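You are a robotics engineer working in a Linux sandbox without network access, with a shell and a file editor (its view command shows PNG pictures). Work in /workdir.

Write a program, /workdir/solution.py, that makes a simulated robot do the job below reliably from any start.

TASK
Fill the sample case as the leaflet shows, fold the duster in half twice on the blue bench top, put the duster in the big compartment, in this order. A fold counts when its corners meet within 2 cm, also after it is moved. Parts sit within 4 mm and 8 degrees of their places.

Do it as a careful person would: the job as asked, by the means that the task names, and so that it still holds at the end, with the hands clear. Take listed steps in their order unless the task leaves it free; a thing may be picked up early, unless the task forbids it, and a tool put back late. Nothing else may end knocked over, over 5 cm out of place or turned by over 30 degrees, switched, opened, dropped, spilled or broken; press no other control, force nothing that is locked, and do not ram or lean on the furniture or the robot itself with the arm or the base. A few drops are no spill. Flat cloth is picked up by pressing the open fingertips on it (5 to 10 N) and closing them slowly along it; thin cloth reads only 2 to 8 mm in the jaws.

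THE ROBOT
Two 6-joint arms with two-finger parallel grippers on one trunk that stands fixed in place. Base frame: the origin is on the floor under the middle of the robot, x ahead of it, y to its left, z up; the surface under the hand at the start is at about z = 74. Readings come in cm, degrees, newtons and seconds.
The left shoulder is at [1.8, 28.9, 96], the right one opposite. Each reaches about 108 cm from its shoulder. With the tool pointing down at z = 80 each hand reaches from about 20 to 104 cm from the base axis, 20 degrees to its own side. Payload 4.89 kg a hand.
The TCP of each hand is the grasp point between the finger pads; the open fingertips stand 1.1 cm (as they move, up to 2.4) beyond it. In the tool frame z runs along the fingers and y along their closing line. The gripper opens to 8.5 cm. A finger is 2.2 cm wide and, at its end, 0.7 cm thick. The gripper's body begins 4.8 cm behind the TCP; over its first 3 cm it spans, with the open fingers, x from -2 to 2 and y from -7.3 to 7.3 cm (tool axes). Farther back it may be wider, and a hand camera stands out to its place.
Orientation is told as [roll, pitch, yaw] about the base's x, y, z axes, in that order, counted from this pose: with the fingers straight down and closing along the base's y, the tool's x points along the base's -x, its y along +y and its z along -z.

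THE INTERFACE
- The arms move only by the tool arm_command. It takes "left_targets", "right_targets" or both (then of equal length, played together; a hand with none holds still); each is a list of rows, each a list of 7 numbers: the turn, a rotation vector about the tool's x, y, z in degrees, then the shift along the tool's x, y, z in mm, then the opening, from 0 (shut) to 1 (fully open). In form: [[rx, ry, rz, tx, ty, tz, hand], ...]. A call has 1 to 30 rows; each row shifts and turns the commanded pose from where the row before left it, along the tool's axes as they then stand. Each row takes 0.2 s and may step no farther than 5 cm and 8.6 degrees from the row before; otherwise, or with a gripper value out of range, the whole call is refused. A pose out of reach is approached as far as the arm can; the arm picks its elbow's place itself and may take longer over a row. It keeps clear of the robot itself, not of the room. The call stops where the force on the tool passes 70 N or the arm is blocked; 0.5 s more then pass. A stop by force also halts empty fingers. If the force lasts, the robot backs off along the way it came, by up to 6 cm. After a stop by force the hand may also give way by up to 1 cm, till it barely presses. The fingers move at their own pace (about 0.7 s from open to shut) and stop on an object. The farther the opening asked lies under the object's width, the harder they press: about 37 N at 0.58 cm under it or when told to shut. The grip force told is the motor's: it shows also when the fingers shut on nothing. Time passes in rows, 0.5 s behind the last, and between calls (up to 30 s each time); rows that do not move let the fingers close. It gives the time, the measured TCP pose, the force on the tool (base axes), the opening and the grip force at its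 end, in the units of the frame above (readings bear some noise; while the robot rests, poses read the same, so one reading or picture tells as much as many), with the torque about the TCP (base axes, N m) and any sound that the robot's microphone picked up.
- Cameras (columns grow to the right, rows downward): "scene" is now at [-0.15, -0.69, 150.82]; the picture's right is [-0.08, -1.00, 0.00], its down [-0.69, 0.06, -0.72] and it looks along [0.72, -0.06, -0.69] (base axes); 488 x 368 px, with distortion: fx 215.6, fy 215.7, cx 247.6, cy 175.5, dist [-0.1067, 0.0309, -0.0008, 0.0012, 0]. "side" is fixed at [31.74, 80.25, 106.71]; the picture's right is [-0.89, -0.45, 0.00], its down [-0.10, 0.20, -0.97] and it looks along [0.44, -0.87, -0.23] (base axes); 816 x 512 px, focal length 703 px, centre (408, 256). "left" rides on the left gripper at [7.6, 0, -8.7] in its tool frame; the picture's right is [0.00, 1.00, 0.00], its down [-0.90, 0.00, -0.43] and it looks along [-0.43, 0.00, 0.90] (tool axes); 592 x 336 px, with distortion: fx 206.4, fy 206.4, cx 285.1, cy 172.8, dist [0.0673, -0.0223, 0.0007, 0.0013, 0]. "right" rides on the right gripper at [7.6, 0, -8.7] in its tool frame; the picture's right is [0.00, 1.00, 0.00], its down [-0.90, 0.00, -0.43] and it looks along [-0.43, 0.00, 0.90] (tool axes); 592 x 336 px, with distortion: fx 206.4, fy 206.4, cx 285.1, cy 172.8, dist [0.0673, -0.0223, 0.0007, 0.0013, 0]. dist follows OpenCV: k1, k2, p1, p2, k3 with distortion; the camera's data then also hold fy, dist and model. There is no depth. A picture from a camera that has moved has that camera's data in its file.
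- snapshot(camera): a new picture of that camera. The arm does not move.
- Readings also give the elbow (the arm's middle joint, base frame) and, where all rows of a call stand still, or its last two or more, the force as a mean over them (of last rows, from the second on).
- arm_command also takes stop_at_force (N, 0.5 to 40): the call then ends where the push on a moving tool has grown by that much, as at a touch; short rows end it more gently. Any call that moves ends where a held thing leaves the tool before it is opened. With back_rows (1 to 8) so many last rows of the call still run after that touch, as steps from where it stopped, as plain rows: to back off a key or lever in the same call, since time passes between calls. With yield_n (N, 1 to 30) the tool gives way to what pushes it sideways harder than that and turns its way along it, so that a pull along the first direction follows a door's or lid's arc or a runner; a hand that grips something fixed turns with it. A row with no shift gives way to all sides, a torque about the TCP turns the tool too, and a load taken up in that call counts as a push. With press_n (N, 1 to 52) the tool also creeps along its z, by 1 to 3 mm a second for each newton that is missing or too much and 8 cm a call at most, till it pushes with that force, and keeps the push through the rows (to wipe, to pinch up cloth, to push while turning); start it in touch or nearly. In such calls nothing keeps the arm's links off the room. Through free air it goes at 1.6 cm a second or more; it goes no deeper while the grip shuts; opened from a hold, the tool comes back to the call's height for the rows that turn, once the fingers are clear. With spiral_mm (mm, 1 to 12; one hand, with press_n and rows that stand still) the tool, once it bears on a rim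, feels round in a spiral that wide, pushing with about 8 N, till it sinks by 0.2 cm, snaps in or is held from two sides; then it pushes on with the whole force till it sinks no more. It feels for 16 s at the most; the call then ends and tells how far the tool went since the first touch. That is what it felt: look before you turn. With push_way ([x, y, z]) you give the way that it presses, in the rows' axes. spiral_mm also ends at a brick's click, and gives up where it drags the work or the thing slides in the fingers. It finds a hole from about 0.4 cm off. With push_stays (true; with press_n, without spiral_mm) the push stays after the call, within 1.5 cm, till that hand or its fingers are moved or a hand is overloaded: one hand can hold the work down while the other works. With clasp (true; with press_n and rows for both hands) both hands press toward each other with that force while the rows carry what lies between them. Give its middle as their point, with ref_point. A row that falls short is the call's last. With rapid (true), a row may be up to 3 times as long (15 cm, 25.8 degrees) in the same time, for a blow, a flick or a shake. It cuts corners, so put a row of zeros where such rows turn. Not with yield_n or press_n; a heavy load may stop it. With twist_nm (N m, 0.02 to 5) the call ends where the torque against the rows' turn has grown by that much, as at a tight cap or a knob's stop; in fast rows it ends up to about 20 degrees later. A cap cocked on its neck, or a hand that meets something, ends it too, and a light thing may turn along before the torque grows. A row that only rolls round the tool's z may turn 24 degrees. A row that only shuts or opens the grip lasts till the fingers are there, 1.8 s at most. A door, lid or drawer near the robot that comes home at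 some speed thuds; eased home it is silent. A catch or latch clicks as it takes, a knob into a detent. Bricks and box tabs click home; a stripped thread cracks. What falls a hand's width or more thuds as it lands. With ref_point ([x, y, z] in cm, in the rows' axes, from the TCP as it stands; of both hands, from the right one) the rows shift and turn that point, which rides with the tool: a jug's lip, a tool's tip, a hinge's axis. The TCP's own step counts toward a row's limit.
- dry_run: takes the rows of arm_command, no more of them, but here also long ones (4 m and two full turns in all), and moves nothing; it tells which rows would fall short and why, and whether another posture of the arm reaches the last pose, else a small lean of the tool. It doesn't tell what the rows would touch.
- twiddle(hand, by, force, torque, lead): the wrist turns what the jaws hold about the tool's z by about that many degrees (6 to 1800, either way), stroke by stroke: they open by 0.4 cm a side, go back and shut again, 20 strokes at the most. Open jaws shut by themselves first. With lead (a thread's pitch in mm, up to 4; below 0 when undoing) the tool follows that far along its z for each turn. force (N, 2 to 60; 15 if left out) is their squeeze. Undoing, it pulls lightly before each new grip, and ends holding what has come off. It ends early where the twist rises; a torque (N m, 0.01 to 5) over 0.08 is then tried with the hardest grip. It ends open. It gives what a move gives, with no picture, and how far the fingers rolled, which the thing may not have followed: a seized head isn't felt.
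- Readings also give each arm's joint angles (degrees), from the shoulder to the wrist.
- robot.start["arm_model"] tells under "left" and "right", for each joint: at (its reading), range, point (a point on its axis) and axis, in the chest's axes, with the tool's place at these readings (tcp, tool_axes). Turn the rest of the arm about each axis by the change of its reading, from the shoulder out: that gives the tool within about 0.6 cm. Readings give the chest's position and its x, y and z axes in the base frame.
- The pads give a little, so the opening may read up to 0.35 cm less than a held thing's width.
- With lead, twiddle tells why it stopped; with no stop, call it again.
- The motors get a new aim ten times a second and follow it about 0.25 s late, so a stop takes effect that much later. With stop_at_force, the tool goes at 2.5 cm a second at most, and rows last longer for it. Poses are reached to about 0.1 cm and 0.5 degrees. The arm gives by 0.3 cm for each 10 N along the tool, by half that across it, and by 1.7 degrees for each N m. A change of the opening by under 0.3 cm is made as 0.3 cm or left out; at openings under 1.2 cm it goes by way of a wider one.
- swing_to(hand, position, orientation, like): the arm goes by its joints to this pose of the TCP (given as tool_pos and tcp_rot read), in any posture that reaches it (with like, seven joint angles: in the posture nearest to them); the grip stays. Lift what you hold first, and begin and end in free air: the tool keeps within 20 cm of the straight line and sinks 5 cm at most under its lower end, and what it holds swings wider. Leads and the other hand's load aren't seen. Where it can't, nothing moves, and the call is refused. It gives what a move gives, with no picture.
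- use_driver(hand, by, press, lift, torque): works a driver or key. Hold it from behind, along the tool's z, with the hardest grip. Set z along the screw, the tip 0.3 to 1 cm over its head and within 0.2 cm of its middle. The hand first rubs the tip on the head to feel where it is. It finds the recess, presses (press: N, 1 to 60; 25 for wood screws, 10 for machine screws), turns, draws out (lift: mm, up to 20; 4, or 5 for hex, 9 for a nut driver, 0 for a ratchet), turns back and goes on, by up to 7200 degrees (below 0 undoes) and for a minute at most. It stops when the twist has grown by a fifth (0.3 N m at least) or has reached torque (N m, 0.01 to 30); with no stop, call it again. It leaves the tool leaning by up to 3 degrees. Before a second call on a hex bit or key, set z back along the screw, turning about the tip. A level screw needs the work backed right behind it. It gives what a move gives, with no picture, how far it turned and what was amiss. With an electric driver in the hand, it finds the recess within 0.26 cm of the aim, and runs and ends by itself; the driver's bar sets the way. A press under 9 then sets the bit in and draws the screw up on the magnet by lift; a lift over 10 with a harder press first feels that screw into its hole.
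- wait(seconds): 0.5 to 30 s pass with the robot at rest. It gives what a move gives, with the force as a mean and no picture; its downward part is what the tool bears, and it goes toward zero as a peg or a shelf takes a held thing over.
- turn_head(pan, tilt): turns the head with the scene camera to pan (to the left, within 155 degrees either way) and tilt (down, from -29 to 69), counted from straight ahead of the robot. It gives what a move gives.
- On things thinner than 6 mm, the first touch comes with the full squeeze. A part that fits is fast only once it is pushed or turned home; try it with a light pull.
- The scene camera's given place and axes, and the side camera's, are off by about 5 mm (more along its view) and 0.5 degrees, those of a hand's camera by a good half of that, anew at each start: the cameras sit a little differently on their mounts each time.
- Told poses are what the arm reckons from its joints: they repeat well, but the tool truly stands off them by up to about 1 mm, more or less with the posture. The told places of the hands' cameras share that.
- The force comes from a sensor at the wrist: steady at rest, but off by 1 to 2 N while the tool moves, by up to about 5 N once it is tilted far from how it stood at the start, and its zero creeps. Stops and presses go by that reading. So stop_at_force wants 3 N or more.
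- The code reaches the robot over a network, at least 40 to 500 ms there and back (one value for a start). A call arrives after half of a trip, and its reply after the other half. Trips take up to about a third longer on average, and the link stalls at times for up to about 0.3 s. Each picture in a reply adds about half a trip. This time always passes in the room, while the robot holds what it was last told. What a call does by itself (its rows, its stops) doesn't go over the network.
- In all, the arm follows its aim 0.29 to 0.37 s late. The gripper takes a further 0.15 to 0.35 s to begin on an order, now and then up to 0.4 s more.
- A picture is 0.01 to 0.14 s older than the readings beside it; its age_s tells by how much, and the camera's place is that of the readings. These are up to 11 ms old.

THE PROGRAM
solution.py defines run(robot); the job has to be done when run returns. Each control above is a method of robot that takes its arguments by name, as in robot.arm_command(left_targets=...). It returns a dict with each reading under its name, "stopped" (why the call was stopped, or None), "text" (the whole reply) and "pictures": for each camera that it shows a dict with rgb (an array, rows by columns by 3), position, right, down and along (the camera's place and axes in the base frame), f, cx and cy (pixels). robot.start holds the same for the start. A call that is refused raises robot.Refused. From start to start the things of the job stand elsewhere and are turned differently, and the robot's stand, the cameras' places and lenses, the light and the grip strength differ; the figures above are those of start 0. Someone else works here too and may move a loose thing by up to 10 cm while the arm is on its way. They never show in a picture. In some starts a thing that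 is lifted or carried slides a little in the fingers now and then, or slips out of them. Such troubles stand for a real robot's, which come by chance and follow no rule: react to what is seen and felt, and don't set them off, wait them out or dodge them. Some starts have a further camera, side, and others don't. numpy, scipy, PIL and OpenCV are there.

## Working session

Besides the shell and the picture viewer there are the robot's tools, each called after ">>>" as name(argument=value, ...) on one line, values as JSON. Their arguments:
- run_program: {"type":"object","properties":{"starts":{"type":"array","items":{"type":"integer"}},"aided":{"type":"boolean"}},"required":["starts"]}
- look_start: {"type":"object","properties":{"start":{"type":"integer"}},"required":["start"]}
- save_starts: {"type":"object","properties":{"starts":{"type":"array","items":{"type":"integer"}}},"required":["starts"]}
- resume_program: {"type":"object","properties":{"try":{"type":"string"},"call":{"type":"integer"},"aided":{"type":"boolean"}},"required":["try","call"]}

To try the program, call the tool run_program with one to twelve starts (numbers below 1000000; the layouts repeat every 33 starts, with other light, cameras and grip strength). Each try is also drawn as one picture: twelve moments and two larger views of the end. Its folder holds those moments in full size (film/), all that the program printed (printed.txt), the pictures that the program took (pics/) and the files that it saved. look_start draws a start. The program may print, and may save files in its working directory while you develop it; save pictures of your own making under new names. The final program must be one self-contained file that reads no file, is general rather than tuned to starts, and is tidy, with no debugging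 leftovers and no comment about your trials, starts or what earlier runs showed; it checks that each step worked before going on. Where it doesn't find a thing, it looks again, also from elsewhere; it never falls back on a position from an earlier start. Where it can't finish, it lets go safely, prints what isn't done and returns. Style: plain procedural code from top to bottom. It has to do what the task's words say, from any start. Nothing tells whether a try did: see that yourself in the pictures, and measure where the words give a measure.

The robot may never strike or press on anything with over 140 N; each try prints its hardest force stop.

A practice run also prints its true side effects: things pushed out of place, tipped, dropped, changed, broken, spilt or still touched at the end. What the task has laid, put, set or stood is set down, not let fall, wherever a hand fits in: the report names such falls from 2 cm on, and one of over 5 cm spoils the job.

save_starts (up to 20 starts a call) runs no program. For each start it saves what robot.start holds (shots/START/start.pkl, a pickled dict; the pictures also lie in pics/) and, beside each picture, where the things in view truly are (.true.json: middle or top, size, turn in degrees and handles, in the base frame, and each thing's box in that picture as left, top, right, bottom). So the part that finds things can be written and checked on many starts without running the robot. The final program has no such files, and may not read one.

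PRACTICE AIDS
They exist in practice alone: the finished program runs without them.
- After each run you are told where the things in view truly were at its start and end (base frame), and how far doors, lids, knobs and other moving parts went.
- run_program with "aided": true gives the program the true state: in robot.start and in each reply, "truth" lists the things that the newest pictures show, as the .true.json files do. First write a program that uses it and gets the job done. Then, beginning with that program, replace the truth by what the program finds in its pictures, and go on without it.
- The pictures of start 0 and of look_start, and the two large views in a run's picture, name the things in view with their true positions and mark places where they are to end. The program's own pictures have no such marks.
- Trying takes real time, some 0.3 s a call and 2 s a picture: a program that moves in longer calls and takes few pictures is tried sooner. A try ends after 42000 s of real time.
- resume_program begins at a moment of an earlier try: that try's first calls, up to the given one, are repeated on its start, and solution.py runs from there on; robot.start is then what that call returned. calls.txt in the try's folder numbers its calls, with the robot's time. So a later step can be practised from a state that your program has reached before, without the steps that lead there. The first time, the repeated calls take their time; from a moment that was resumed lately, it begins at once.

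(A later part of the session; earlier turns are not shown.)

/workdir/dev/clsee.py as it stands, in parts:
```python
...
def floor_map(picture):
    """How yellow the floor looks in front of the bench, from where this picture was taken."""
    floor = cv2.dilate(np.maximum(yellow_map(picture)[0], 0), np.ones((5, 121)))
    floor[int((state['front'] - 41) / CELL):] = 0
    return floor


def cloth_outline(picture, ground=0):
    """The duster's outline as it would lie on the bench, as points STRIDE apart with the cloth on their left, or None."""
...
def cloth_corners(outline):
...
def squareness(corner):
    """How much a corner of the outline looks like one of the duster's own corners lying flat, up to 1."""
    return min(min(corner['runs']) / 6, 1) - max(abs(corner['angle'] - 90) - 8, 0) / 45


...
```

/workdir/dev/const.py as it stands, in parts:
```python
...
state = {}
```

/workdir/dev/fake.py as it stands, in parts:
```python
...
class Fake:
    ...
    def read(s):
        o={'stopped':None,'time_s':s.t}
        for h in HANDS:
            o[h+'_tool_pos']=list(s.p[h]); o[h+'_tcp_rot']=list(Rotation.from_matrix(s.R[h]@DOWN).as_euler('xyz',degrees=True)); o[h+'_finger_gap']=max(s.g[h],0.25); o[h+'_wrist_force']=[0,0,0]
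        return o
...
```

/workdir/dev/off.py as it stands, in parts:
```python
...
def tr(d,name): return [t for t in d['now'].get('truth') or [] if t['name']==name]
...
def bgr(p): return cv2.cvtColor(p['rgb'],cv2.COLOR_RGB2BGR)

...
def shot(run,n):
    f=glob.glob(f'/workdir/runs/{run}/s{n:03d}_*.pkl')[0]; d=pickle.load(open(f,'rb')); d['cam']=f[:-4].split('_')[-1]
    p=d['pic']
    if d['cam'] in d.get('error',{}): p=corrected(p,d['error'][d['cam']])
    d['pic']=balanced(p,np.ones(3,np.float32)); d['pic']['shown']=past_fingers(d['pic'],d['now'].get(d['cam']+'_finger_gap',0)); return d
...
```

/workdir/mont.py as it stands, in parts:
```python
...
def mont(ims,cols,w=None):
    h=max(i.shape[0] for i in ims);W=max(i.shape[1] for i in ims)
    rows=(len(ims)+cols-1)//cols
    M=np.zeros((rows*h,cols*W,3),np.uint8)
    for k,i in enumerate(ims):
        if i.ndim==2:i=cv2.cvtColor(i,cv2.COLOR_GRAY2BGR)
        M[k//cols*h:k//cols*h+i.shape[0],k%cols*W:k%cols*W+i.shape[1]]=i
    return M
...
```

>>> run_program(starts=[66,68,70,72,73,74,75,76,82,83,84,86], aided=true)

```text
start 66: the program ran to its end; ended at 357 s after 153 calls; force stops 0; side effects: none; picture: runs/019_start66/film.png
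truly, at the start (base frame, cm): sample case middle [81.7, 0.9, 75.1], turned 165.0 degrees; neon sample middle [98.4, -38.3, 74.8], turned -103.0 degrees; neon sample middle [71.1, -30.1, 74.8], turned -85.0 degrees; neon sample middle [68.4, -22.5, 74.8], turned -107.0 degrees; neon sample middle [67.7, -35.6, 74.8], turned -75.0 degrees; neon sample middle [77.1, -41.9, 74.8], turned 101.0 degrees; neon sample middle [86.5, -34.9, 74.8], turned -86.0 degrees; neon sample middle [81.4, -21.8, 74.8], turned -87.0 degrees; neon sample middle [68.2, -42.1, 74.8], turned 48.0 degrees; remote middle [99.2, -26.6, 74.8], turned 173.0 degrees; battery pack middle [83.9, -28.3, 75.1], turned 105.0 degrees; duster middle [82.5, 32.8, 76.4], its own corners [[78.6, 42.4, 76.4], [83.4, 36.8, 74.1], [91.5, 28.5, 74.5], [81.4, 40.2, 76.4]], 20% lying open; blue bench top top [94.0, 10.0, 74.0], turned -90.0 degrees; big compartment top [87.2, 5.7, 74.5], turned 165.0 degrees
truly, at the end (base frame, cm): sample case middle [81.7, 0.9, 75.1], turned 165.0 degrees; neon sample middle [98.4, -38.3, 74.8], turned -103.0 degrees; neon sample middle [71.1, -30.1, 74.8], turned -85.0 degrees; neon sample middle [68.4, -22.5, 74.8], turned -107.0 degrees; neon sample middle [67.7, -35.6, 74.8], turned -75.0 degrees; neon sample middle [77.1, -41.9, 74.8], turned 101.0 degrees; neon sample middle [86.5, -34.9, 74.8], turned -86.0 degrees; neon sample middle [81.4, -21.8, 74.8], turned -87.0 degrees; neon sample middle [68.2, -42.1, 74.8], turned 48.0 degrees; remote middle [99.2, -26.6, 74.8], turned 173.0 degrees; battery pack middle [83.9, -28.3, 75.1], turned 105.0 degrees; duster middle [86.7, 5.5, 75.2], its own corners [[78.1, 0.4, 74.6], [78.0, 0.9, 74.7], [78.6, 0.7, 74.9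], [78.6, 1.0, 75.1]], 25% lying open; blue bench top top [94.0, 10.0, 74.0], turned -90.0 degrees; big compartment top [87.2, 5.7, 74.5], turned 165.0 degrees
Done.

start 68: the program ran to its end; ended at 471 s after 205 calls; force stops 0; side effects: none; picture: runs/019_start68/film.png
truly, at the start (base frame, cm): sample case middle [87.3, -7.3, 75.1], turned 86.0 degrees; neon sample middle [102.3, -33.7, 74.8], turned -157.0 degrees; neon sample middle [91.8, -44.4, 74.8], turned 137.0 degrees; neon sample middle [71.9, -55.5, 74.8], turned 111.0 degrees; neon sample middle [71.1, -45.5, 74.8], turned 117.0 degrees; neon sample middle [91.0, -29.2, 74.8], turned 125.0 degrees; neon sample middle [80.5, -53.0, 74.8], turned 9.0 degrees; neon sample middle [82.9, -40.4, 74.8], turned -3.0 degrees; neon sample middle [68.9, -40.0, 74.8], turned -103.0 degrees; remote middle [87.6, -53.2, 74.8], turned 86.0 degrees; battery pack middle [81.1, -31.3, 75.1], turned -103.0 degrees; duster middle [81.3, 24.0, 75.8], its own corners [[74.3, 30.8, 76.3], [80.1, 27.3, 74.1], [90.6, 23.6, 74.5], [74.4, 30.2, 74.9]], 21% lying open; blue bench top top [99.0, 0.0, 74.0], turned -90.0 degrees; big compartment top [93.0, -11.7, 74.5], turned 86.0 degrees
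truly, at the end (base frame, cm): sample case middle [87.3, -7.3, 75.1], turned 86.0 degrees; neon sample middle [102.3, -33.7, 74.8], turned -157.0 degrees; neon sample middle [91.8, -44.4, 74.8], turned 137.0 degrees; neon sample middle [71.9, -55.5, 74.8], turned 111.0 degrees; neon sample middle [71.1, -45.5, 74.8], turned 117.0 degrees; neon sample middle [91.0, -29.2, 74.8], turned 125.0 degrees; neon sample middle [80.5, -53.0, 74.8], turned 9.0 degrees; neon sample middle [82.9, -40.4, 74.8], turned -3.0 degrees; neon sample middle [68.9, -40.0, 74.8], turned -103.0 degrees; remote middle [87.6, -53.2, 74.8], turned 86.0 degrees; battery pack middle [81.1, -31.3, 75.1], turned -103.0 degrees; duster middle [93.2, -11.9, 74.9], its own corners [[85.3, -18.1, 74.8], [86.0, -18.4, 74.8], [86.4, -18.6, 75.7], [85.4, -18.2, 74.6]], 26% lying open; blue bench top top [99.0, 0.0, 74.0], turned -90.0 degrees; big compartment top [93.0, -11.7, 74.5], turned 86.0 degrees
Done.

start 70: the program ran to its end; ended at 339 s after 153 calls; force stops 0; side effects: none; picture: runs/019_start70/film.png
truly, at the start (base frame, cm): sample case middle [79.9, 1.5, 75.1], turned 82.0 degrees; neon sample middle [79.0, -20.0, 74.8], turned -79.0 degrees; neon sample middle [65.3, -30.4, 74.8], turned -87.0 degrees; neon sample middle [72.6, -25.0, 74.8], turned 96.0 degrees; neon sample middle [77.4, -42.8, 74.8], turned -88.0 degrees; neon sample middle [64.5, -39.6, 74.8], turned -57.0 degrees; neon sample middle [73.6, -33.4, 74.8], turned 157.0 degrees; neon sample middle [95.9, -20.1, 74.8], turned 42.0 degrees; neon sample middle [63.5, -23.4, 74.8], turned 179.0 degrees; remote middle [86.8, -33.4, 74.8], turned -107.0 degrees; battery pack middle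 [103.0, -29.0, 75.1], turned -63.0 degrees; duster middle [77.2, 32.3, 75.7], its own corners [[69.1, 39.5, 75.6], [76.3, 36.0, 74.1], [87.4, 28.3, 74.6], [77.7, 42.0, 74.1]], 27% lying open; blue bench top top [94.0, 10.0, 74.0], turned -90.0 degrees; big compartment top [85.3, -3.3, 74.5], turned 82.0 degrees
truly, at the end (base frame, cm): sample case middle [79.9, 1.5, 75.1], turned 82.0 degrees; neon sample middle [79.0, -20.0, 74.8], turned -79.0 degrees; neon sample middle [65.3, -30.4, 74.8], turned -87.0 degrees; neon sample middle [72.6, -25.0, 74.8], turned 96.0 degrees; neon sample middle [77.4, -42.8, 74.8], turned -88.0 degrees; neon sample middle [64.5, -39.6, 74.8], turned -57.0 degrees; neon sample middle [73.6, -33.4, 74.8], turned 157.0 degrees; neon sample middle [95.9, -20.1, 74.8], turned 42.0 degrees; neon sample middle [63.5, -23.4, 74.8], turned 179.0 degrees; remote middle [86.8, -33.4, 74.8], turned -107.0 degrees; battery pack middle [103.0, -29.0, 75.1], turned -63.0 degrees; duster middle [85.1, -3.6, 74.9], its own corners [[77.9, -9.8, 75.2], [77.7, -9.3, 75.2], [76.7, -9.3, 74.8], [76.8, -9.3, 74.6]], 26% lying open; blue bench top top [94.0, 10.0, 74.0], turned -90.0 degrees; big compartment top [85.3, -3.3, 74.5], turned 82.0 degrees
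Done.

start 72: the program ran to its end; ended at 355 s after 149 calls; force stops 0; side effects: none; picture: runs/019_start72/film.png
truly, at the start (base frame, cm): sample case middle [79.7, 0.2, 75.1], turned -98.0 degrees; neon sample middle [70.3, -44.2, 74.8], turned -16.0 degrees; neon sample middle [88.5, -40.1, 74.8], turned -172.0 degrees; neon sample middle [67.4, -20.3, 74.8], turned -95.0 degrees; neon sample middle [74.8, -28.1, 74.8], turned -2.0 degrees; neon sample middle [62.9, -40.2, 74.8], turned -39.0 degrees; neon sample middle [61.9, -27.8, 74.8], turned 156.0 degrees; neon sample middle [88.8, -25.1, 74.8], turned 128.0 degrees; neon sample middle [67.7, -31.2, 74.8], turned 163.0 degrees; remote middle [77.8, -42.4, 74.8], turned -135.0 degrees; battery pack middle [98.5, -20.8, 75.1], turned -133.0 degrees; duster middle [84.2, 28.3, 76.4], its own corners [[79.2, 38.2, 75.2], [83.5, 30.0, 74.1], [92.1, 28.2, 74.1], [80.4, 35.7, 76.0]], 20% lying open; blue bench top top [94.0, 10.0, 74.0], turned -90.0 degrees; big compartment top [74.3, 5.0, 74.5], turned -98.0 degrees
truly, at the end (base frame, cm): sample case middle [79.7, 0.2, 75.1], turned -98.0 degrees; neon sample middle [70.3, -44.2, 74.8], turned -16.0 degrees; neon sample middle [88.5, -40.1, 74.8], turned -172.0 degrees; neon sample middle [67.4, -20.3, 74.8], turned -95.0 degrees; neon sample middle [74.8, -28.1, 74.8], turned -2.0 degrees; neon sample middle [62.9, -40.2, 74.8], turned -39.0 degrees; neon sample middle [61.9, -27.8, 74.8], turned 156.0 degrees; neon sample middle [88.8, -25.1, 74.8], turned 128.0 degrees; neon sample middle [67.7, -31.2, 74.8], turned 163.0 degrees; remote middle [77.8, -42.4, 74.8], turned -135.0 degrees; battery pack middle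 [98.5, -20.8, 75.1], turned -133.0 degrees; duster middle [73.8, 4.8, 75.1], its own corners [[65.3, -0.9, 75.1], [65.2, -0.8, 74.6], [66.7, -1.1, 75.2], [67.0, -0.8, 75.1]], 26% lying open; blue bench top top [94.0, 10.0, 74.0], turned -90.0 degrees; big compartment top [74.3, 5.0, 74.5], turned -98.0 degrees
Done.

start 73: the program ran to its end; ended at 353 s after 149 calls; force stops 0; side effects: none; picture: runs/019_start73/film.png
truly, at the start (base frame, cm): sample case middle [80.0, -8.9, 75.1], turned 107.0 degrees; neon sample middle [96.4, -42.1, 74.8], turned -30.0 degrees; neon sample middle [62.4, -32.9, 74.8], turned 162.0 degrees; neon sample middle [88.6, -55.9, 74.8], turned 107.0 degrees; neon sample middle [70.6, -40.1, 74.8], turned -109.0 degrees; neon sample middle [79.7, -45.7, 74.8], turned -98.0 degrees; neon sample middle [89.6, -41.1, 74.8], turned -164.0 degrees; neon sample middle [78.7, -52.9, 74.8], turned 11.0 degrees; neon sample middle [68.1, -55.3, 74.8], turned -171.0 degrees; remote middle [81.8, -35.6, 74.8], turned -4.0 degrees; battery pack middle [69.9, -46.4, 75.1], turned -44.0 degrees; duster middle [81.5, 26.1, 75.7], its own corners [[75.8, 35.1, 76.0], [80.5, 27.7, 74.1], [90.8, 21.5, 74.7], [82.2, 34.7, 74.1]], 24% lying open; blue bench top top [94.0, 0.0, 74.0], turned -90.0 degrees; big compartment top [86.9, -11.0, 74.5], turned 107.0 degrees
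truly, at the end (base frame, cm): sample case middle [80.0, -8.9, 75.1], turned 107.0 degrees; neon sample middle [96.4, -42.1, 74.8], turned -30.0 degrees; neon sample middle [62.4, -32.9, 74.8], turned 162.0 degrees; neon sample middle [88.6, -55.9, 74.8], turned 107.0 degrees; neon sample middle [70.6, -40.1, 74.8], turned -109.0 degrees; neon sample middle [79.7, -45.7, 74.8], turned -98.0 degrees; neon sample middle [89.6, -41.1, 74.8], turned -164.0 degrees; neon sample middle [78.7, -52.9, 74.8], turned 11.0 degrees; neon sample middle [68.1, -55.3, 74.8], turned -171.0 degrees; remote middle [81.8, -35.6, 74.8], turned -4.0 degrees; battery pack middle [69.9, -46.4, 75.1], turned -44.0 degrees; duster middle [86.9, -10.9, 74.9], its own corners [[81.8, -19.8, 75.0], [82.0, -19.7, 74.8], [82.7, -19.6, 75.1], [82.9, -19.6, 75.0]], 26% lying open; blue bench top top [94.0, 0.0, 74.0], turned -90.0 degrees; big compartment top [86.9, -11.0, 74.5], turned 107.0 degrees
Done.

start 74: the program ran to its end; ended at 488 s after 233 calls; force stops 0; side effects: none; picture: runs/019_start74/film.png
truly, at the start (base frame, cm): sample case middle [79.2, -2.4, 75.1], turned 7.0 degrees; neon sample middle [71.1, -49.6, 74.8], turned -83.0 degrees; neon sample middle [67.8, -36.2, 74.8], turned 76.0 degrees; neon sample middle [68.9, -26.3, 74.8], turned -85.0 degrees; neon sample middle [84.6, -30.9, 74.8], turned 6.0 degrees; neon sample middle [72.0, -41.1, 74.8], turned -102.0 degrees; neon sample middle [92.9, -46.0, 74.8], turned -71.0 degrees; neon sample middle [83.0, -42.5, 74.8], turned 57.0 degrees; neon sample middle [77.6, -32.8, 74.8], turned -113.0 degrees; remote middle [92.5, -25.5, 74.8], turned 105.0 degrees; battery pack middle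 [83.9, -50.3, 75.1], turned 43.0 degrees; duster middle [79.2, 26.8, 75.8], its own corners [[70.8, 33.6, 75.2], [78.2, 31.3, 74.1], [86.0, 28.4, 74.1], [72.0, 32.1, 75.5]], 19% lying open; blue bench top top [94.0, 5.0, 74.0], turned -90.0 degrees; big compartment top [76.0, -8.9, 74.5], turned 7.0 degrees
truly, at the end (base frame, cm): sample case middle [79.2, -2.4, 75.1], turned 7.0 degrees; neon sample middle [71.1, -49.6, 74.8], turned -83.0 degrees; neon sample middle [67.8, -36.2, 74.8], turned 76.0 degrees; neon sample middle [68.9, -26.3, 74.8], turned -85.0 degrees; neon sample middle [84.6, -30.9, 74.8], turned 6.0 degrees; neon sample middle [72.0, -41.1, 74.8], turned -102.0 degrees; neon sample middle [92.9, -46.0, 74.8], turned -71.0 degrees; neon sample middle [83.0, -42.5, 74.8], turned 57.0 degrees; neon sample middle [77.6, -32.8, 74.8], turned -113.0 degrees; remote middle [92.5, -25.5, 74.8], turned 105.0 degrees; battery pack middle [83.9, -50.3, 75.1], turned 43.0 degrees; duster middle [75.6, -9.1, 74.9], its own corners [[70.4, -16.4, 76.4], [69.7, -17.0, 75.4], [69.3, -17.0, 74.8], [69.7, -17.0, 74.6]], 26% lying open; blue bench top top [94.0, 5.0, 74.0], turned -90.0 degrees; big compartment top [76.0, -8.9, 74.5], turned 7.0 degrees
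Done.

start 75: the program ran to its end; ended at 522 s after 255 calls; force stops 0; side effects: sc cloth is still touched; picture: runs/019_start75/film.png
truly, at the start (base frame, cm): sample case middle [82.2, 0.7, 75.1], turned -91.0 degrees; neon sample middle [75.7, -24.8, 74.8], turned 7.0 degrees; neon sample middle [66.3, -45.3, 74.8], turned 176.0 degrees; neon sample middle [75.2, -40.6, 74.8], turned -144.0 degrees; neon sample middle [61.9, -50.4, 74.8], turned 179.0 degrees; neon sample middle [80.1, -49.2, 74.8], turned 79.0 degrees; neon sample middle [65.2, -24.2, 74.8], turned 57.0 degrees; neon sample middle [94.0, -47.8, 74.8], turned 108.0 degrees; neon sample middle [67.5, -32.6, 74.8], turned -106.0 degrees; remote middle [96.4, -31.5, 74.8], turned 67.0 degrees; battery pack middle [88.5, -19.8, 75.1], turned -175.0 degrees; duster middle [82.9, 25.2, 75.7], its own corners [[76.9, 32.6, 76.3], [81.6, 28.3, 74.1], [95.3, 20.2, 74.1], [80.9, 33.0, 76.2]], 27% lying open; blue bench top top [94.0, 5.0, 74.0], turned -90.0 degrees; big compartment top [76.2, 4.8, 74.5], turned -91.0 degrees
truly, at the end (base frame, cm): sample case middle [82.2, 0.7, 75.1], turned -91.0 degrees; neon sample middle [75.7, -24.8, 74.8], turned 7.0 degrees; neon sample middle [66.3, -45.3, 74.8], turned 176.0 degrees; neon sample middle [75.2, -40.6, 74.8], turned -144.0 degrees; neon sample middle [61.9, -50.4, 74.8], turned 179.0 degrees; neon sample middle [80.1, -49.2, 74.8], turned 79.0 degrees; neon sample middle [65.2, -24.2, 74.8], turned 57.0 degrees; neon sample middle [94.0, -47.8, 74.8], turned 108.0 degrees; neon sample middle [67.5, -32.6, 74.8], turned -106.0 degrees; remote middle [96.4, -31.5, 74.8], turned 67.0 degrees; battery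 pack middle [88.5, -19.8, 75.1], turned -175.0 degrees; duster middle [62.8, 27.2, 74.5], its own corners [[55.7, 20.5, 75.5], [56.2, 20.2, 75.3], [56.4, 20.0, 75.4], [56.1, 20.3, 75.2]], 25% lying open; blue bench top top [94.0, 5.0, 74.0], turned -90.0 degrees; big compartment top [76.2, 4.8, 74.5], turned -91.0 degrees

start 76: the program ran to its end; ended at 329 s after 150 calls; force stops 0; side effects: none; picture: runs/019_start76/film.png
truly, at the start (base frame, cm): sample case middle [86.1, -5.6, 75.1], turned -87.0 degrees; neon sample middle [81.1, -37.0, 74.8], turned 3.0 degrees; neon sample middle [74.5, -29.3, 74.8], turned 143.0 degrees; neon sample middle [105.0, -43.7, 74.8], turned 102.0 degrees; neon sample middle [80.2, -46.9, 74.8], turned 172.0 degrees; neon sample middle [96.2, -49.7, 74.8], turned -110.0 degrees; neon sample middle [86.3, -38.8, 74.8], turned -169.0 degrees; neon sample middle [86.7, -26.7, 74.8], turned -49.0 degrees; neon sample middle [68.8, -43.1, 74.8], turned -159.0 degrees; remote middle [96.3, -30.4, 74.8], turned -8.0 degrees; battery pack middle [88.8, -55.8, 75.1], turned 116.0 degrees; duster middle [87.9, 20.2, 75.7], its own corners [[81.9, 27.6, 76.3], [86.6, 23.4, 74.1], [100.3, 15.3, 74.1], [85.9, 28.0, 76.2]], 27% lying open; blue bench top top [99.0, 0.0, 74.0], turned -90.0 degrees; big compartment top [80.0, -1.9, 74.5], turned -87.0 degrees
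truly, at the end (base frame, cm): sample case middle [86.1, -5.6, 75.1], turned -87.0 degrees; neon sample middle [81.1, -37.0, 74.8], turned 3.0 degrees; neon sample middle [74.5, -29.3, 74.8], turned 143.0 degrees; neon sample middle [105.0, -43.7, 74.8], turned 102.0 degrees; neon sample middle [80.2, -46.9, 74.8], turned 172.0 degrees; neon sample middle [96.2, -49.7, 74.8], turned -110.0 degrees; neon sample middle [86.3, -38.8, 74.8], turned -169.0 degrees; neon sample middle [86.7, -26.7, 74.8], turned -49.0 degrees; neon sample middle [68.8, -43.1, 74.8], turned -159.0 degrees; remote middle [96.3, -30.4, 74.8], turned -8.0 degrees; battery pack middle [88.8, -55.8, 75.1], turned 116.0 degrees; duster middle [80.0, -2.7, 75.0], its own corners [[73.2, -8.6, 75.2], [73.7, -8.7, 75.3], [72.7, -10.0, 74.6], [72.7, -9.7, 74.8]], 26% lying open; blue bench top top [99.0, 0.0, 74.0], turned -90.0 degrees; big compartment top [80.0, -1.9, 74.5], turned -87.0 degrees
Done.

start 82: the program ran to its end; ended at 522 s after 252 calls; force stops 0; side effects: none; picture: runs/019_start82/film.png
truly, at the start (base frame, cm): sample case middle [82.3, -21.3, 75.1], turned 87.0 degrees; neon sample middle [80.1, -47.1, 74.8], turned -72.0 degrees; neon sample middle [65.8, -50.7, 74.8], turned -97.0 degrees; neon sample middle [95.7, -53.1, 74.8], turned 79.0 degrees; neon sample middle [79.6, -53.6, 74.8], turned -59.0 degrees; neon sample middle [78.7, -60.6, 74.8], turned 93.0 degrees; neon sample middle [96.3, -62.5, 74.8], turned 142.0 degrees; neon sample middle [84.9, -40.9, 74.8], turned -108.0 degrees; neon sample middle [70.6, -42.5, 74.8], turned -71.0 degrees; remote middle [97.2, -44.3, 74.8], turned -87.0 degrees; battery pack middle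 [65.8, -60.6, 75.1], turned -128.0 degrees; duster middle [79.3, 15.8, 75.9], its own corners [[72.5, 21.6, 76.4], [78.9, 19.2, 74.1], [88.8, 15.8, 74.1], [75.2, 18.8, 77.0]], 20% lying open; blue bench top top [94.0, -10.0, 74.0], turned -90.0 degrees; big compartment top [88.1, -25.6, 74.5], turned 87.0 degrees
truly, at the end (base frame, cm): sample case middle [82.3, -21.3, 75.1], turned 87.0 degrees; neon sample middle [80.1, -47.1, 74.8], turned -72.0 degrees; neon sample middle [65.8, -50.7, 74.8], turned -97.0 degrees; neon sample middle [95.7, -53.1, 74.8], turned 79.0 degrees; neon sample middle [79.6, -53.6, 74.8], turned -59.0 degrees; neon sample middle [78.7, -60.6, 74.8], turned 93.0 degrees; neon sample middle [96.3, -62.5, 74.8], turned 142.0 degrees; neon sample middle [84.9, -40.9, 74.8], turned -108.0 degrees; neon sample middle [70.6, -42.5, 74.8], turned -71.0 degrees; remote middle [97.2, -44.3, 74.8], turned -87.0 degrees; battery pack middle [65.8, -60.6, 75.1], turned -128.0 degrees; duster middle [68.7, 7.3, 74.5], its own corners [[62.1, 14.9, 74.7], [61.7, 14.3, 74.6], [61.6, 14.6, 74.1], [62.7, 14.6, 74.8]], 26% lying open; blue bench top top [94.0, -10.0, 74.0], turned -90.0 degrees; big compartment top [88.1, -25.6, 74.5], turned 87.0 degrees; neon gull middle [64.2, 88.5, 74.8], turned -91.0 degrees; neon gull middle [70.5, 88.5, 74.8], turned -90.0 degrees

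start 83: the program ran to its end; ended at 337 s after 159 calls; force stops 0; side effects: none; picture: runs/019_start83/film.png
truly, at the start (base frame, cm): sample case middle [82.2, -0.5, 75.1], turned 93.0 degrees; neon sample middle [92.5, -24.3, 74.8], turned -58.0 degrees; neon sample middle [70.3, -45.9, 74.8], turned -56.0 degrees; neon sample middle [71.4, -27.9, 74.8], turned -47.0 degrees; neon sample middle [78.9, -31.1, 74.8], turned -171.0 degrees; neon sample middle [69.0, -19.3, 74.8], turned -107.0 degrees; neon sample middle [85.9, -46.0, 74.8], turned 88.0 degrees; neon sample middle [80.9, -40.6, 74.8], turned -88.0 degrees; neon sample middle [82.6, -22.3, 74.8], turned 125.0 degrees; remote middle [93.4, -34.2, 74.8], turned -55.0 degrees; battery pack middle [103.0, -20.1, 75.1], turned -51.0 degrees; duster middle [88.6, 32.0, 75.8], its own corners [[80.0, 37.7, 74.8], [88.0, 36.0, 74.1], [99.7, 33.8, 74.4], [81.5, 37.3, 75.5]], 21% lying open; blue bench top top [99.0, 10.0, 74.0], turned -90.0 degrees; big compartment top [88.4, -4.2, 74.5], turned 93.0 degrees
truly, at the end (base frame, cm): sample case middle [82.2, -0.5, 75.1], turned 93.0 degrees; neon sample middle [92.5, -24.3, 74.8], turned -58.0 degrees; neon sample middle [70.3, -45.9, 74.8], turned -56.0 degrees; neon sample middle [71.4, -27.9, 74.8], turned -47.0 degrees; neon sample middle [78.9, -31.1, 74.8], turned -171.0 degrees; neon sample middle [69.0, -19.3, 74.8], turned -107.0 degrees; neon sample middle [85.9, -46.0, 74.8], turned 88.0 degrees; neon sample middle [80.9, -40.6, 74.8], turned -88.0 degrees; neon sample middle [82.6, -22.3, 74.8], turned 125.0 degrees; remote middle [93.4, -34.2, 74.8], turned -55.0 degrees; battery pack middle [103.0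, -20.1, 75.1], turned -51.0 degrees; duster middle [88.2, -4.3, 75.0], its own corners [[81.0, -11.2, 74.8], [82.5, -11.7, 74.9], [82.1, -12.0, 75.3], [81.6, -11.7, 74.6]], 27% lying open; blue bench top top [99.0, 10.0, 74.0], turned -90.0 degrees; big compartment top [88.4, -4.2, 74.5], turned 93.0 degrees
Done.

start 84: the program ran to its end; ended at 522 s after 256 calls; force stops 0; side effects: sc cloth is still touched; picture: runs/019_start84/film.png
truly, at the start (base frame, cm): sample case middle [80.9, -7.4, 75.1], turned -93.0 degrees; neon sample middle [80.9, -34.5, 74.8], turned -97.0 degrees; neon sample middle [69.0, -33.2, 74.8], turned 55.0 degrees; neon sample middle [65.9, -27.6, 74.8], turned -93.0 degrees; neon sample middle [78.3, -31.0, 74.8], turned 94.0 degrees; neon sample middle [73.8, -46.2, 74.8], turned -62.0 degrees; neon sample middle [73.6, -40.3, 74.8], turned -81.0 degrees; neon sample middle [83.5, -38.9, 74.8], turned 90.0 degrees; neon sample middle [63.9, -40.5, 74.8], turned 68.0 degrees; remote middle [104.7, -37.0, 74.8], turned -145.0 degrees; battery pack middle [88.8, -31.2, 75.1], turned -161.0 degrees; duster middle [81.7, 28.1, 76.2], its own corners [[76.3, 36.5, 76.5], [82.4, 32.1, 74.1], [92.0, 23.4, 74.1], [79.5, 34.5, 77.9]], 21% lying open; blue bench top top [94.0, 5.0, 74.0], turned -90.0 degrees; big compartment top [75.1, -3.1, 74.5], turned -93.0 degrees
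truly, at the end (base frame, cm): sample case middle [80.9, -7.4, 75.1], turned -93.0 degrees; neon sample middle [80.9, -34.5, 74.8], turned -97.0 degrees; neon sample middle [69.0, -33.2, 74.8], turned 55.0 degrees; neon sample middle [65.9, -27.6, 74.8], turned -93.0 degrees; neon sample middle [78.3, -31.0, 74.8], turned 94.0 degrees; neon sample middle [73.8, -46.2, 74.8], turned -62.0 degrees; neon sample middle [73.6, -40.3, 74.8], turned -81.0 degrees; neon sample middle [83.5, -38.9, 74.8], turned 90.0 degrees; neon sample middle [63.9, -40.5, 74.8], turned 68.0 degrees; remote middle [104.7, -37.0, 74.8], turned -145.0 degrees; battery pack middle [88.8, -31.2, 75.1], turned -161.0 degrees; duster middle [62.7, 19.8, 74.5], its own corners [[55.5, 13.4, 75.8], [56.1, 13.0, 75.5], [56.2, 12.8, 75.6], [55.9, 13.2, 75.4]], 26% lying open; blue bench top top [94.0, 5.0, 74.0], turned -90.0 degrees; big compartment top [75.1, -3.1, 74.5], turned -93.0 degrees

start 86: the program ran to its end; ended at 331 s after 154 calls; force stops 0; side effects: none; picture: runs/019_start86/film.png
truly, at the start (base frame, cm): sample case middle [80.4, -28.9, 75.1], turned -89.0 degrees; neon sample middle [88.8, -74.4, 74.8], turned -93.0 degrees; neon sample middle [66.8, -76.5, 74.8], turned -91.0 degrees; neon sample middle [77.1, -62.2, 74.8], turned 44.0 degrees; neon sample middle [68.5, -63.1, 74.8], turned 54.0 degrees; neon sample middle [66.8, -47.3, 74.8], turned -72.0 degrees; neon sample middle [85.5, -66.6, 74.8], turned 23.0 degrees; neon sample middle [76.7, -54.7, 74.8], turned -86.0 degrees; neon sample middle [62.2, -61.8, 74.8], turned 1.0 degrees; remote middle [95.6, -52.9, 74.8], turned -114.0 degrees; battery pack middle [99.1, -61.4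, 75.1], turned 155.0 degrees; duster middle [76.4, 4.2, 75.7], its own corners [[69.4, 11.2, 75.6], [75.1, 6.9, 74.1], [87.8, 3.4, 74.6], [71.8, 8.8, 76.1]], 21% lying open; blue bench top top [94.0, -20.0, 74.0], turned -90.0 degrees; big compartment top [74.3, -25.1, 74.5], turned -89.0 degrees
truly, at the end (base frame, cm): sample case middle [80.4, -28.9, 75.1], turned -89.0 degrees; neon sample middle [88.8, -74.4, 74.8], turned -93.0 degrees; neon sample middle [66.8, -76.5, 74.8], turned -91.0 degrees; neon sample middle [77.1, -62.2, 74.8], turned 44.0 degrees; neon sample middle [68.5, -63.1, 74.8], turned 54.0 degrees; neon sample middle [66.8, -47.3, 74.8], turned -72.0 degrees; neon sample middle [85.5, -66.6, 74.8], turned 23.0 degrees; neon sample middle [76.7, -54.7, 74.8], turned -86.0 degrees; neon sample middle [62.2, -61.8, 74.8], turned 1.0 degrees; remote middle [95.6, -52.9, 74.8], turned -114.0 degrees; battery pack middle [99.1, -61.4, 75.1], turned 155.0 degrees; duster middle [74.1, -25.1, 75.1], its own corners [[66.8, -31.7, 74.8], [68.1, -32.2, 74.9], [67.9, -32.5, 75.6], [66.8, -32.1, 74.6]], 27% lying open; blue bench top top [94.0, -20.0, 74.0], turned -90.0 degrees; big compartment top [74.3, -25.1, 74.5], turned -89.0 degrees; neon gull middle [64.2, 78.5, 74.8], turned -91.0 degrees; neon gull middle [70.5, 78.5, 74.8], turned -90.0 degrees
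Done.
```

```bash
cd /workdir && python3 tl.py $(cd runs; ls -d 019_*) | sed 's/ e-\?[0-9.]*//g' | cut -c1-420
```

```text
019_start66 L20 L22 [left 20.71 front 58.1 ] L27 
  A0/0 box[17.51,15.52]0.67 p#31(0.32) d2.7 t#43(0.2) R56 d4.0 t#60(0.23) R69 spread 0 True 136.7 L73 
  A0/0 box[28.82,28.55]0.83 L75dge[59.19,37.68,1.72]29.01 slid L81dge[55.35,39.77,-0.85]28.78 t#84(0.2,0.2) below fold 1 True 194.2 L97 
  A0/1 box[30.03,14.77]0.95 fit [30.03, 14.41, 14.62] [0.85, 0.71, 28.53, 29.34, 28.87, 29.01] 0.1 L99dge[68.97,54.28,-88.18]15.45 slid L105dge[59.99,39.99,-3.87]14.86 slid L111dge[54.94,32.35,4.63]14.51 t#114(0.32,0.29) below fold 2 True 268.9 L128 
  A0/2 box[14.9,14.86]0.97 fit [14.86, 14.56, 14.89] [0.64, 0.36, 0.6, 0.8, 0.54, 0.5] 0.5 L134dge[61.83,34.25,-1.09]14.93 slid L140dge[55.23,32.51,-0.1]14.98 t#143(0.49,0.49) stow 3 True 339.2 L152 
  A0/2 box[16.08,15.18]0.96 fit [16.08, 15.18, 14.84] [0.51, 0.3, 0.63, 0.78, 0.58, 0.61] 0.5
019_start68 L20 L22 [left 8.19 front 63.05 ] L27 
  A0/0 box[19.68,11.83]0.73 p#31(0.23) side d3.0 t#41(0.16) R54 d4.2 t#58(0.21) R67 spread 0 True 139.0 L71 
  A0/0 box[27.83,24.53]0.79 p#75(0.23) side d3.7 t#87(0.21) R98 d4.3 t#102(0.21) R109 spread 0 True 225.8 L113 
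  A0/0 box[29.13,26.27]0.83 L115dge[63.83,26.73,4.98]29.29 slid L121dge[60.9,27.27,-0.44]28.84 t#124(0.21,0.16) below fold 1 True 285.2 L137 
  A0/1 box[29.61,14.64]0.98 fit [29.61, 14.37, 14.53] [28.7, 29.3, 0.94, 0.36, 29.5, 28.5] 0.7 L139dge[73.3,42.1,-89.39]14.37 slid L145dge[64.8,28.84,-7.62]15.27 slid L151dge[59.91,19.22,6.98]14.62 slid L157dge[59.51,19.42,5.16]14.57 slid L163dge[59.49,19.5,5.04]14.59 t#166(0.29,0.29) below fold 2 True 386.8 L180 
  A0/2 box[15.12,15.11]0.97 fit [15.12, 14.79, 15.08] [0.63, 0.36, 0.14, 0.41, 0.76, 0.22] 1.0 L186dge[66.81,19.03,3.68]14.99 slid L192dge[59.8,20.21,0.0]15.12 t#195(0.44,0.44) stow 3 True 454.9 L204 
  A0/2 box[16.36,15.53]0.94 fit [16.36, 15.44, 15.47] [0.76, 1.08, 0.45, 0.14, 1.21, 0.63] 1.1
019_start70 L20 L22 [left 18.11 front 58.05 ] L27 
  A0/0 box[19.53,13.96]0.82 p#31(0.4) d3.6 t#41(0.2) R56 d3.5 t#60(0.15) R69 spread 0 True 127.6 L73 
  A0/0 box[29.72,29.6]0.97 L75dge[58.79,36.59,3.09]29.17 slid L81dge[55.7,37.4,-1.92]29.03 t#84(0.2,0.15) below fold 1 True 185.8 L98 
  A0/1 box[30.25,14.87]0.97 fit [30.25, 14.8, 14.67] [0.36, 0.5, 29.3, 29.53, 29.51, 29.32] 0.2 L100dge[69.05,51.59,-88.49]14.94 slid L106dge[60.33,37.6,-1.96]14.69 slid L112dge[54.74,29.81,3.01]14.73 t#115(0.29,0.29) below fold 2 True 254.7 L128 
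  A0/2 box[15.15,15.04]0.97 fit [15.15, 14.7, 14.99] [0.45, 0.36, 0.73, 0.72, 0.92, 0.4] 0.6 L134dge[61.78,29.12,2.73]14.97 slid L140dge[55.0,30.19,0.0]15.24 t#143(0.48,0.48) stow 3 True 321.5 L152 
  A0/2 box[16.06,15.62]0.96 fit [16.06, 15.5, 15.62] [0.54, 0.1, 1.0, 1.21, 1.3, 0.9] 0.6
019_start72 L20 L22 [left 16.88 front 57.95 ] L27 
  A0/0 box[20.97,11.69]0.7 p#31(0.24) d2.6 t#45(0.24) R52 d4.1 t#56(0.2) R65 spread 0 True 132.6 L69 
  A0/0 box[29.34,29.2]0.88 L71dge[59.67,34.78,-0.89]29.47 slid L77dge[55.35,36.09,-1.48]28.66 t#80(0.2,0.2) below fold 1 True 190.2 L93 
  A0/1 box[30.25,14.83]0.95 fit [30.25, 14.52, 14.65] [1.6, 1.0, 29.14, 28.0, 29.0, 28.14] 1.2 L95dge[69.22,50.15,-88.77]15.89 slid L101dge[59.8,36.69,-5.59]15.24 slid L107dge[54.74,28.25,5.8]14.67 t#110(0.33,0.33) below fold 2 True 267.1 L124 
  A0/2 box[15.38,15.09]0.96 fit [15.38, 14.76, 15.05] [0.61, 0.63, 0.1, 1.0, 0.6, 0.54] 0.8 L130dge[61.44,28.31,3.22]15.41 slid L136dge[54.88,29.07,0.0]15.24 t#139(0.48,0.53) stow 3 True 337.0 L148 
  A0/2 box[16.22,15.71]0.96 fit [16.22, 15.6, 15.53] [0.14, 0.42, 1.53, 1.7, 1.41, 1.8] 0.6
019_start73 L20 L22 [left 9.82 front 58.1 ] L27 
  A0/0 box[18.82,15.04]0.73 p#31(0.29) d3.2 t#41(0.22) R50 d3.8 t#54(0.22) R63 spread 0 True 127.8 L67 
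  A0/0 box[29.32,27.8]0.87 L69dge[59.77,27.89,6.37]29.22 slid L75dge[56.04,28.76,0.24]29.21 t#78(0.22,0.22) below fold 1 True 185.9 L92 
  A0/1 box[30.24,14.92]0.95 fit [30.24, 14.65, 14.53] [0.8, 0.58, 29.2, 28.7, 29.2, 28.71] 0.2 L94dge[68.8,43.7,-90.0]15.6 slid L100dge[60.31,29.11,-2.47]14.9 slid L106dge[54.92,21.6,2.96]14.61 t#109(0.25,0.29) below fold 2 True 265.7 L124 
  A0/2 box[15.18,14.96]0.96 fit [15.18, 14.82, 14.9] [0.32, 0.3, 0.36, 0.91, 0.61, 0.63] 0.5 L130dge[60.82,20.72,3.86]15.25 slid L136dge[55.48,21.95,0.0]15.24 t#139(0.47,0.4) stow 3 True 336.4 L148 
  A0/2 box[15.92,15.47]0.96 fit [15.92, 15.47, 15.43] [0.22, 0.2, 0.71, 1.12, 0.92, 0.91] 0.3
019_start74 L20 L22 [left 15.68 front 58.05 ] L27 
  A0/0 box[20.02,11.68]0.69 p#31(0.41) d4.1 t#39(0.23) R52 d4.0 t#56(0.2) STOP 4 (right hand): the held thing left the tool ! spread 0 False 112.2 R64 L67 
  A0/0 box[19.1,16.81]0.69 p#71(0.29) d2.7 t#83(0.35) spread 0 False 173.6 R95 L99 
  A0/0 box[33.06,11.56]0.81 p#103(0.35) side d3.6 t#117(0.2) R124 d3.2 t#128(0.23) R135 spread 0 True 258.7 L139 
  A0/0 box[29.62,26.87]0.96 L141dge[57.81,36.34,-1.85]28.97 slid L147dge[55.64,34.0,5.91]28.01 slid L153dge[54.91,34.33,2.85]27.35 slid L159dge[55.12,34.53,2.69]27.69 t#162(0.2,0.2) below fold 1 True 329.9 L177 
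  A0/1 box[30.61,14.88]0.96 fit [30.61, 14.66, 14.56] [1.3, 0.82, 29.21, 29.0, 29.21, 29.04] 0.8 L179dge[68.84,49.76,-90.0]15.91 slid L185dge[61.24,34.46,0.0]14.88 slid L191dge[55.17,27.26,3.0]14.82 t#194(0.23,0.29) below fold 2 True 406.0 L208 
  A0/2 box[15.25,14.96]0.97 fit [14.96, 14.66, 15.25] [0.92, 0.54, 0.2, 0.57, 1.08, 0.36] 1.5 L214dge[61.43,28.0,0.72]14.92 slid L220dge[55.18,27.6,0.58]15.0 t#223(0.43,0.43) stow 3 True 470.5 L232 
  A0/2 box[15.89,15.34]0.96 fit [15.89, 15.29, 15.3] [0.92, 0.4, 0.4, 0.92, 1.25, 0.0] 1.8
019_start75 L20 L22 [left 15.39 front 58.05 ] L27 
  A0/0 box[20.82,14.56]0.72 p#31(0.35) d3.5 t#47(0.24) R62 d5.9 t#66(0.32) R79 spread 0 True 151.3 L83 
  A0/0 box[36.93,20.58]0.54 p#87(0.27) side d4.2 t#103(0.19) R116 d5.3 t#120(0.89) R129 spread 0 True 244.7 L133 
  A0/0 box[27.0,23.64]0.9 p#137(0.27) side d3.9 t#153(0.32) R166 d3.5 t#170(0.16) R179 spread 0 True 334.6 L183 
  A0/0 box[29.71,29.66]0.95 L185dge[58.9,34.2,0.51]28.86 slid L191dge[55.86,34.54,-0.46]28.36 t#194(0.24,0.19) below fold 1 True 390.4 L209 
  A0/1 box[29.9,14.82]0.97 fit [29.9, 14.54, 14.66] [29.0, 28.8, 0.22, 0.41, 28.9, 28.9] 0.8 L211dge[67.86,48.98,-88.51]14.82 slid L217dge[60.04,35.22,-2.97]14.63 slid L223dge[54.87,27.16,3.52]14.8 t#226(0.27,0.27) below fold 2 True 468.8 L240 
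  A0/2 box[15.32,15.04]0.97 fit [15.32, 14.84, 14.95] [0.63, 0.76, 0.45, 0.32, 1.08, 0.32] 1.4 L246dge[61.66,26.11,3.74]15.4 slid L252dge[55.24,27.41,0.0]15.36 t#255(0.51,0.51)
019_start76 L20 L22 [left 9.78 front 62.9 ] L27 
  A0/0 box[20.81,14.51]0.72 p#31(0.48) d2.4 t#45(0.19) R52 d5.2 t#56(0.99) R65 spread 0 True 122.6 L69 
  A0/0 box[29.74,29.38]0.95 L71dge[63.51,30.23,-3.87]29.01 slid L77dge[60.6,28.69,0.98]28.98 t#80(0.19,0.19) below fold 1 True 176.2 L93 
  A0/1 box[30.48,14.88]0.95 fit [30.48, 14.52, 14.64] [0.41, 0.85, 29.5, 28.5, 29.1, 28.9] 0.5 L95dge[74.26,44.62,-90.0]15.72 slid L101dge[65.71,28.87,-1.21]14.82 slid L107dge[59.53,21.44,3.15]14.85 t#110(0.32,0.32) below fold 2 True 248.3 L125 
  A0/2 box[15.34,14.9]0.96 fit [15.34, 14.87, 14.82] [0.32, 0.2, 1.14, 1.0, 1.2, 0.95] 0.7 L131dge[65.73,21.45,3.91]15.27 slid L137dge[59.95,21.61,1.62]15.47 t#140(0.35,0.45) stow 3 True 312.6 L149 
  A0/2 box[16.39,15.73]0.96 fit [16.39, 15.38, 15.39] [0.51, 0.3, 1.64, 1.21, 1.49, 1.41] 0.7
019_start82 L18 L20 [left -5.94 front 58.1 ] L25 
  A0/0 box[17.96,12.96]0.74 p#29(0.24) side d3.3 t#43(0.24) R54 d3.7 t#58(0.2) R65 spread 0 True 128.2 L69 
  A0/0 box[30.24,25.17]0.69 p#73(0.24) side d3.9 t#89(0.16) R106 d3.7 t#110(0.16) R119 spread 0 True 224.0 L123 
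  A0/0 box[29.82,29.15]0.96 L125dgeNone fold 0 False 237.5 L128 
  A0/0 box[29.73,29.21]0.96 L130dgeNone fold 0 False 247.4 L133 
  A0/0 box[29.73,29.21]0.96 p#137(0.24) side d-0.5 spread 0 False 278.2 R152 L155 
  A0/0 box[17.19,15.78]0.7 p#159(0.24) d4.0 t#169(0.24) R176 d3.4 t#180(0.16) R189 spread 0 True 365.6 L193 
  A0/0 box[29.67,26.76]0.93 L195dge[59.81,11.01,6.95]28.91 slid L201dge[56.13,13.38,-3.02]29.16 t#204(0.24,0.16) below fold 1 True 423.9 L219 
  A0/1 box[30.61,14.74]0.95 fit [30.61, 14.36, 14.52] [29.0, 29.0, 0.2, 0.5, 29.0, 29.01] 1.2 L221dge[68.38,-2.14,88.3]16.57 slid L227dge[60.08,12.21,5.19]14.78 slid L233dge[54.88,5.81,3.7]14.73 t#236(0.24,0.24) below fold 2 True 499.5 L250 
  A0/2 box[15.23,14.96]0.96 fit [15.23, 14.94, 14.75] [0.72, 1.1, 0.32, 0.67, 0.58, 1.04] 0.7
019_start83 L20 L22 [left 14.71 front 63.1 ] L27 
  A0/0 box[20.14,12.23]0.71 p#31(0.28) d3.1 t#49(0.16) R62 d4.3 t#66(0.16) R75 spread 0 True 131.4 L79 
  A0/0 box[31.43,26.43]0.83 L81dge[65.89,32.37,7.76]29.18 slid L87dge[60.84,33.89,-1.45]29.02 t#90(0.2,0.2) below fold 1 True 187.3 L104 
  A0/1 box[29.94,14.79]0.96 fit [29.94, 14.51, 14.49] [28.55, 29.38, 1.0, 0.45, 29.55, 28.38] 0.5 L106dge[73.36,47.4,-87.17]14.7 slid L112dge[65.29,34.23,-1.5]14.49 slid L118dge[59.81,26.59,2.23]14.59 t#121(0.24,0.28) below fold 2 True 257.9 L134 
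  A0/2 box[15.39,15.11]0.95 fit [15.39, 14.76, 15.02] [1.39, 0.41, 0.58, 0.81, 1.13, 0.61] 0.7 L140dge[66.44,25.99,1.8]15.42 slid L146dge[60.23,26.68,0.48]15.26 t#149(0.44,0.44) stow 3 True 320.6 L158 
  A0/2 box[16.19,15.97]0.94 fit [16.19, 15.44, 15.97] [1.58, 0.58, 0.5, 0.78, 1.36, 0.9] 0.7
019_start84 L20 L22 [left 7.89 front 58.05 ] L27 
  A0/0 box[16.84,14.6]0.74 p#31(0.6) d3.2 t#41(0.2) R54 d3.3 t#58(0.28) R67 spread 0 True 130.3 L71 
  A0/0 box[30.03,24.95]0.96 p#75(0.36) side d4.3 t#85(0.28) R100 d4.6 t#104(0.2) R113 spread 0 True 220.9 L117 
  A0/0 box[28.34,25.52]0.79 p#121(0.28) side d-3.7 spread 0 False 253.8 R138 L141 
  A0/0 box[15.63,14.37]0.74 p#145(0.52) d2.8 t#157(0.2) R168 d2.5 t#172(0.84) R181 spread 0 True 340.5 L185 
  A0/0 box[29.66,27.08]0.91 L187dge[59.25,28.46,3.75]29.04 slid L193dge[56.03,26.6,4.81]28.64 t#196(0.2,0.2) below fold 1 True 398.0 L210 
  A0/1 box[29.88,14.75]0.97 fit [29.88, 14.64, 14.5] [29.3, 29.1, 0.1, 0.36, 29.3, 29.1] 1.1 L212dge[69.06,41.81,-90.0]14.6 slid L218dge[60.06,27.56,-1.56]14.7 slid L224dge[54.75,19.41,5.03]14.72 t#227(0.28,0.28) below fold 2 True 470.0 L241 
  A0/2 box[15.28,15.08]0.97 fit [15.28, 14.82, 15.02] [0.81, 0.72, 0.22, 0.28, 1.0, 0.54] 0.9 L247dge[60.94,20.41,-0.99]15.24 slid L253dge[55.12,20.18,0.0]15.36 t#256(0.52,0.44)
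019_start86 L18 L20 [left -14.0 front 58.05 ] L25 
  A0/0 box[19.84,12.19]0.7 p#29(0.28) d3.9 t#41(0.25) R50 d4.2 t#54(0.2) R63 spread 0 True 117.2 L67 
  A0/0 box[29.33,28.61]0.83 L69dge[59.57,4.81,2.59]29.23 slid L75dge[56.48,5.13,-3.31]29.19 slid L81dge[55.78,5.05,-0.31]28.97 t#84(0.2,0.2) below fold 1 True 181.1 L98 
  A0/1 box[29.8,14.7]0.98 fit [29.8, 14.66, 14.53] [28.5, 29.4, 0.8, 0.1, 29.3, 28.6] 1.0 L100dge[68.29,19.72,-89.74]14.35 slid L106dge[60.12,5.42,-1.7]14.39 slid L112dge[54.68,-2.33,4.19]14.75 t#115(1.05,0.33) below fold 2 True 249.1 L129 
  A0/2 box[15.36,15.0]0.97 fit [15.36, 14.76, 15.0] [1.12, 0.42, 0.42, 0.64, 1.06, 0.6] 1.0 L135dge[61.36,-2.36,1.62]15.37 slid L141dge[55.14,-2.07,0.82]15.49 t#144(0.53,0.47) stow 3 True 314.8 L153 
  A0/2 box[16.21,15.71]0.96 fit [16.21, 15.38, 15.6] [1.39, 1.17, 0.36, 0.4, 1.36, 1.3] 1.0
```

```bash
cd /workdir && cat dev/t27.py; cat > dev/t33.py <<'E'
exec(open('/workdir/dev/off.py').read())
ims=[]
for run,n in (('019_start82',20),('019_start82',125),('019_start82',130),('019_start82',195),('019_start66',81),('019_start66',111)):
    d=shot(run,n); ims.append(bgr(d['pic']))
cv2.imwrite('/workdir/tmp/a.png',mont(ims,3))
d=shot('019_start82',20); state['front']=d['front']; F=floor_map(d['pic'])
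d=shot('019_start82',125); ol=cloth_outline(d['pic'],F)
for c in cloth_corners(ol): print(c['tip'],c['angle'],c['runs'],squareness(c))
print(tr(d,'duster')[0]['own_corners'])
E
python3 dev/t33.py
```

```text
exec(open('/workdir/dev/off.py').read())
ims=[]
for r,n in [a.split(':') for a in sys.argv[1:]]:
    d=shot(r if '_' in r else '017_start'+r,int(n)); t=tr(d,'duster')[0]; c=np.array(t['centre'][:2]); size=34 if t['lies_open']>0.35 else 22; cell=size/440
    o=c-size/2; im=plan_view(d['pic'],bgr(d['pic']),o,(size+.001,size+.001),cell,74.6)
    for k,p in enumerate(t['own_corners']):
        q=unproject(d['pic'],project(d['pic'],np.array(p)),74.6)[0]
        cv2.circle(im,tuple(int(v) for v in ((q-o)[::-1]/cell)),2,(0,0,255),-1)
    cv2.putText(im,r+':'+n,(3,14),0,0.5,(255,255,255),1); ims.append(im[:440,:440])
while len(ims)%4: ims.append(ims[0]*0)
cv2.imwrite('tmp/a.png',np.vstack([np.hstack(ims[k:k+4]) for k in range(0,len(ims),4)]))
[60.03 -1.  ] 96.17177076153075 (28.0, 21.6) 1.0
[87.71 -0.58] 92.96544982232794 (5.6000000000000005, 28.0) 0.9333333333333335
[86.94 28.08] 106.06528647368822 (27.8, 6.800000000000001) 0.8207714116958174
[[87.8, 28.1, 74.1], [59.2, 27.2, 74.9], [59.4, -1.3, 74.9], [88.3, -0.7, 74.1]]
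```

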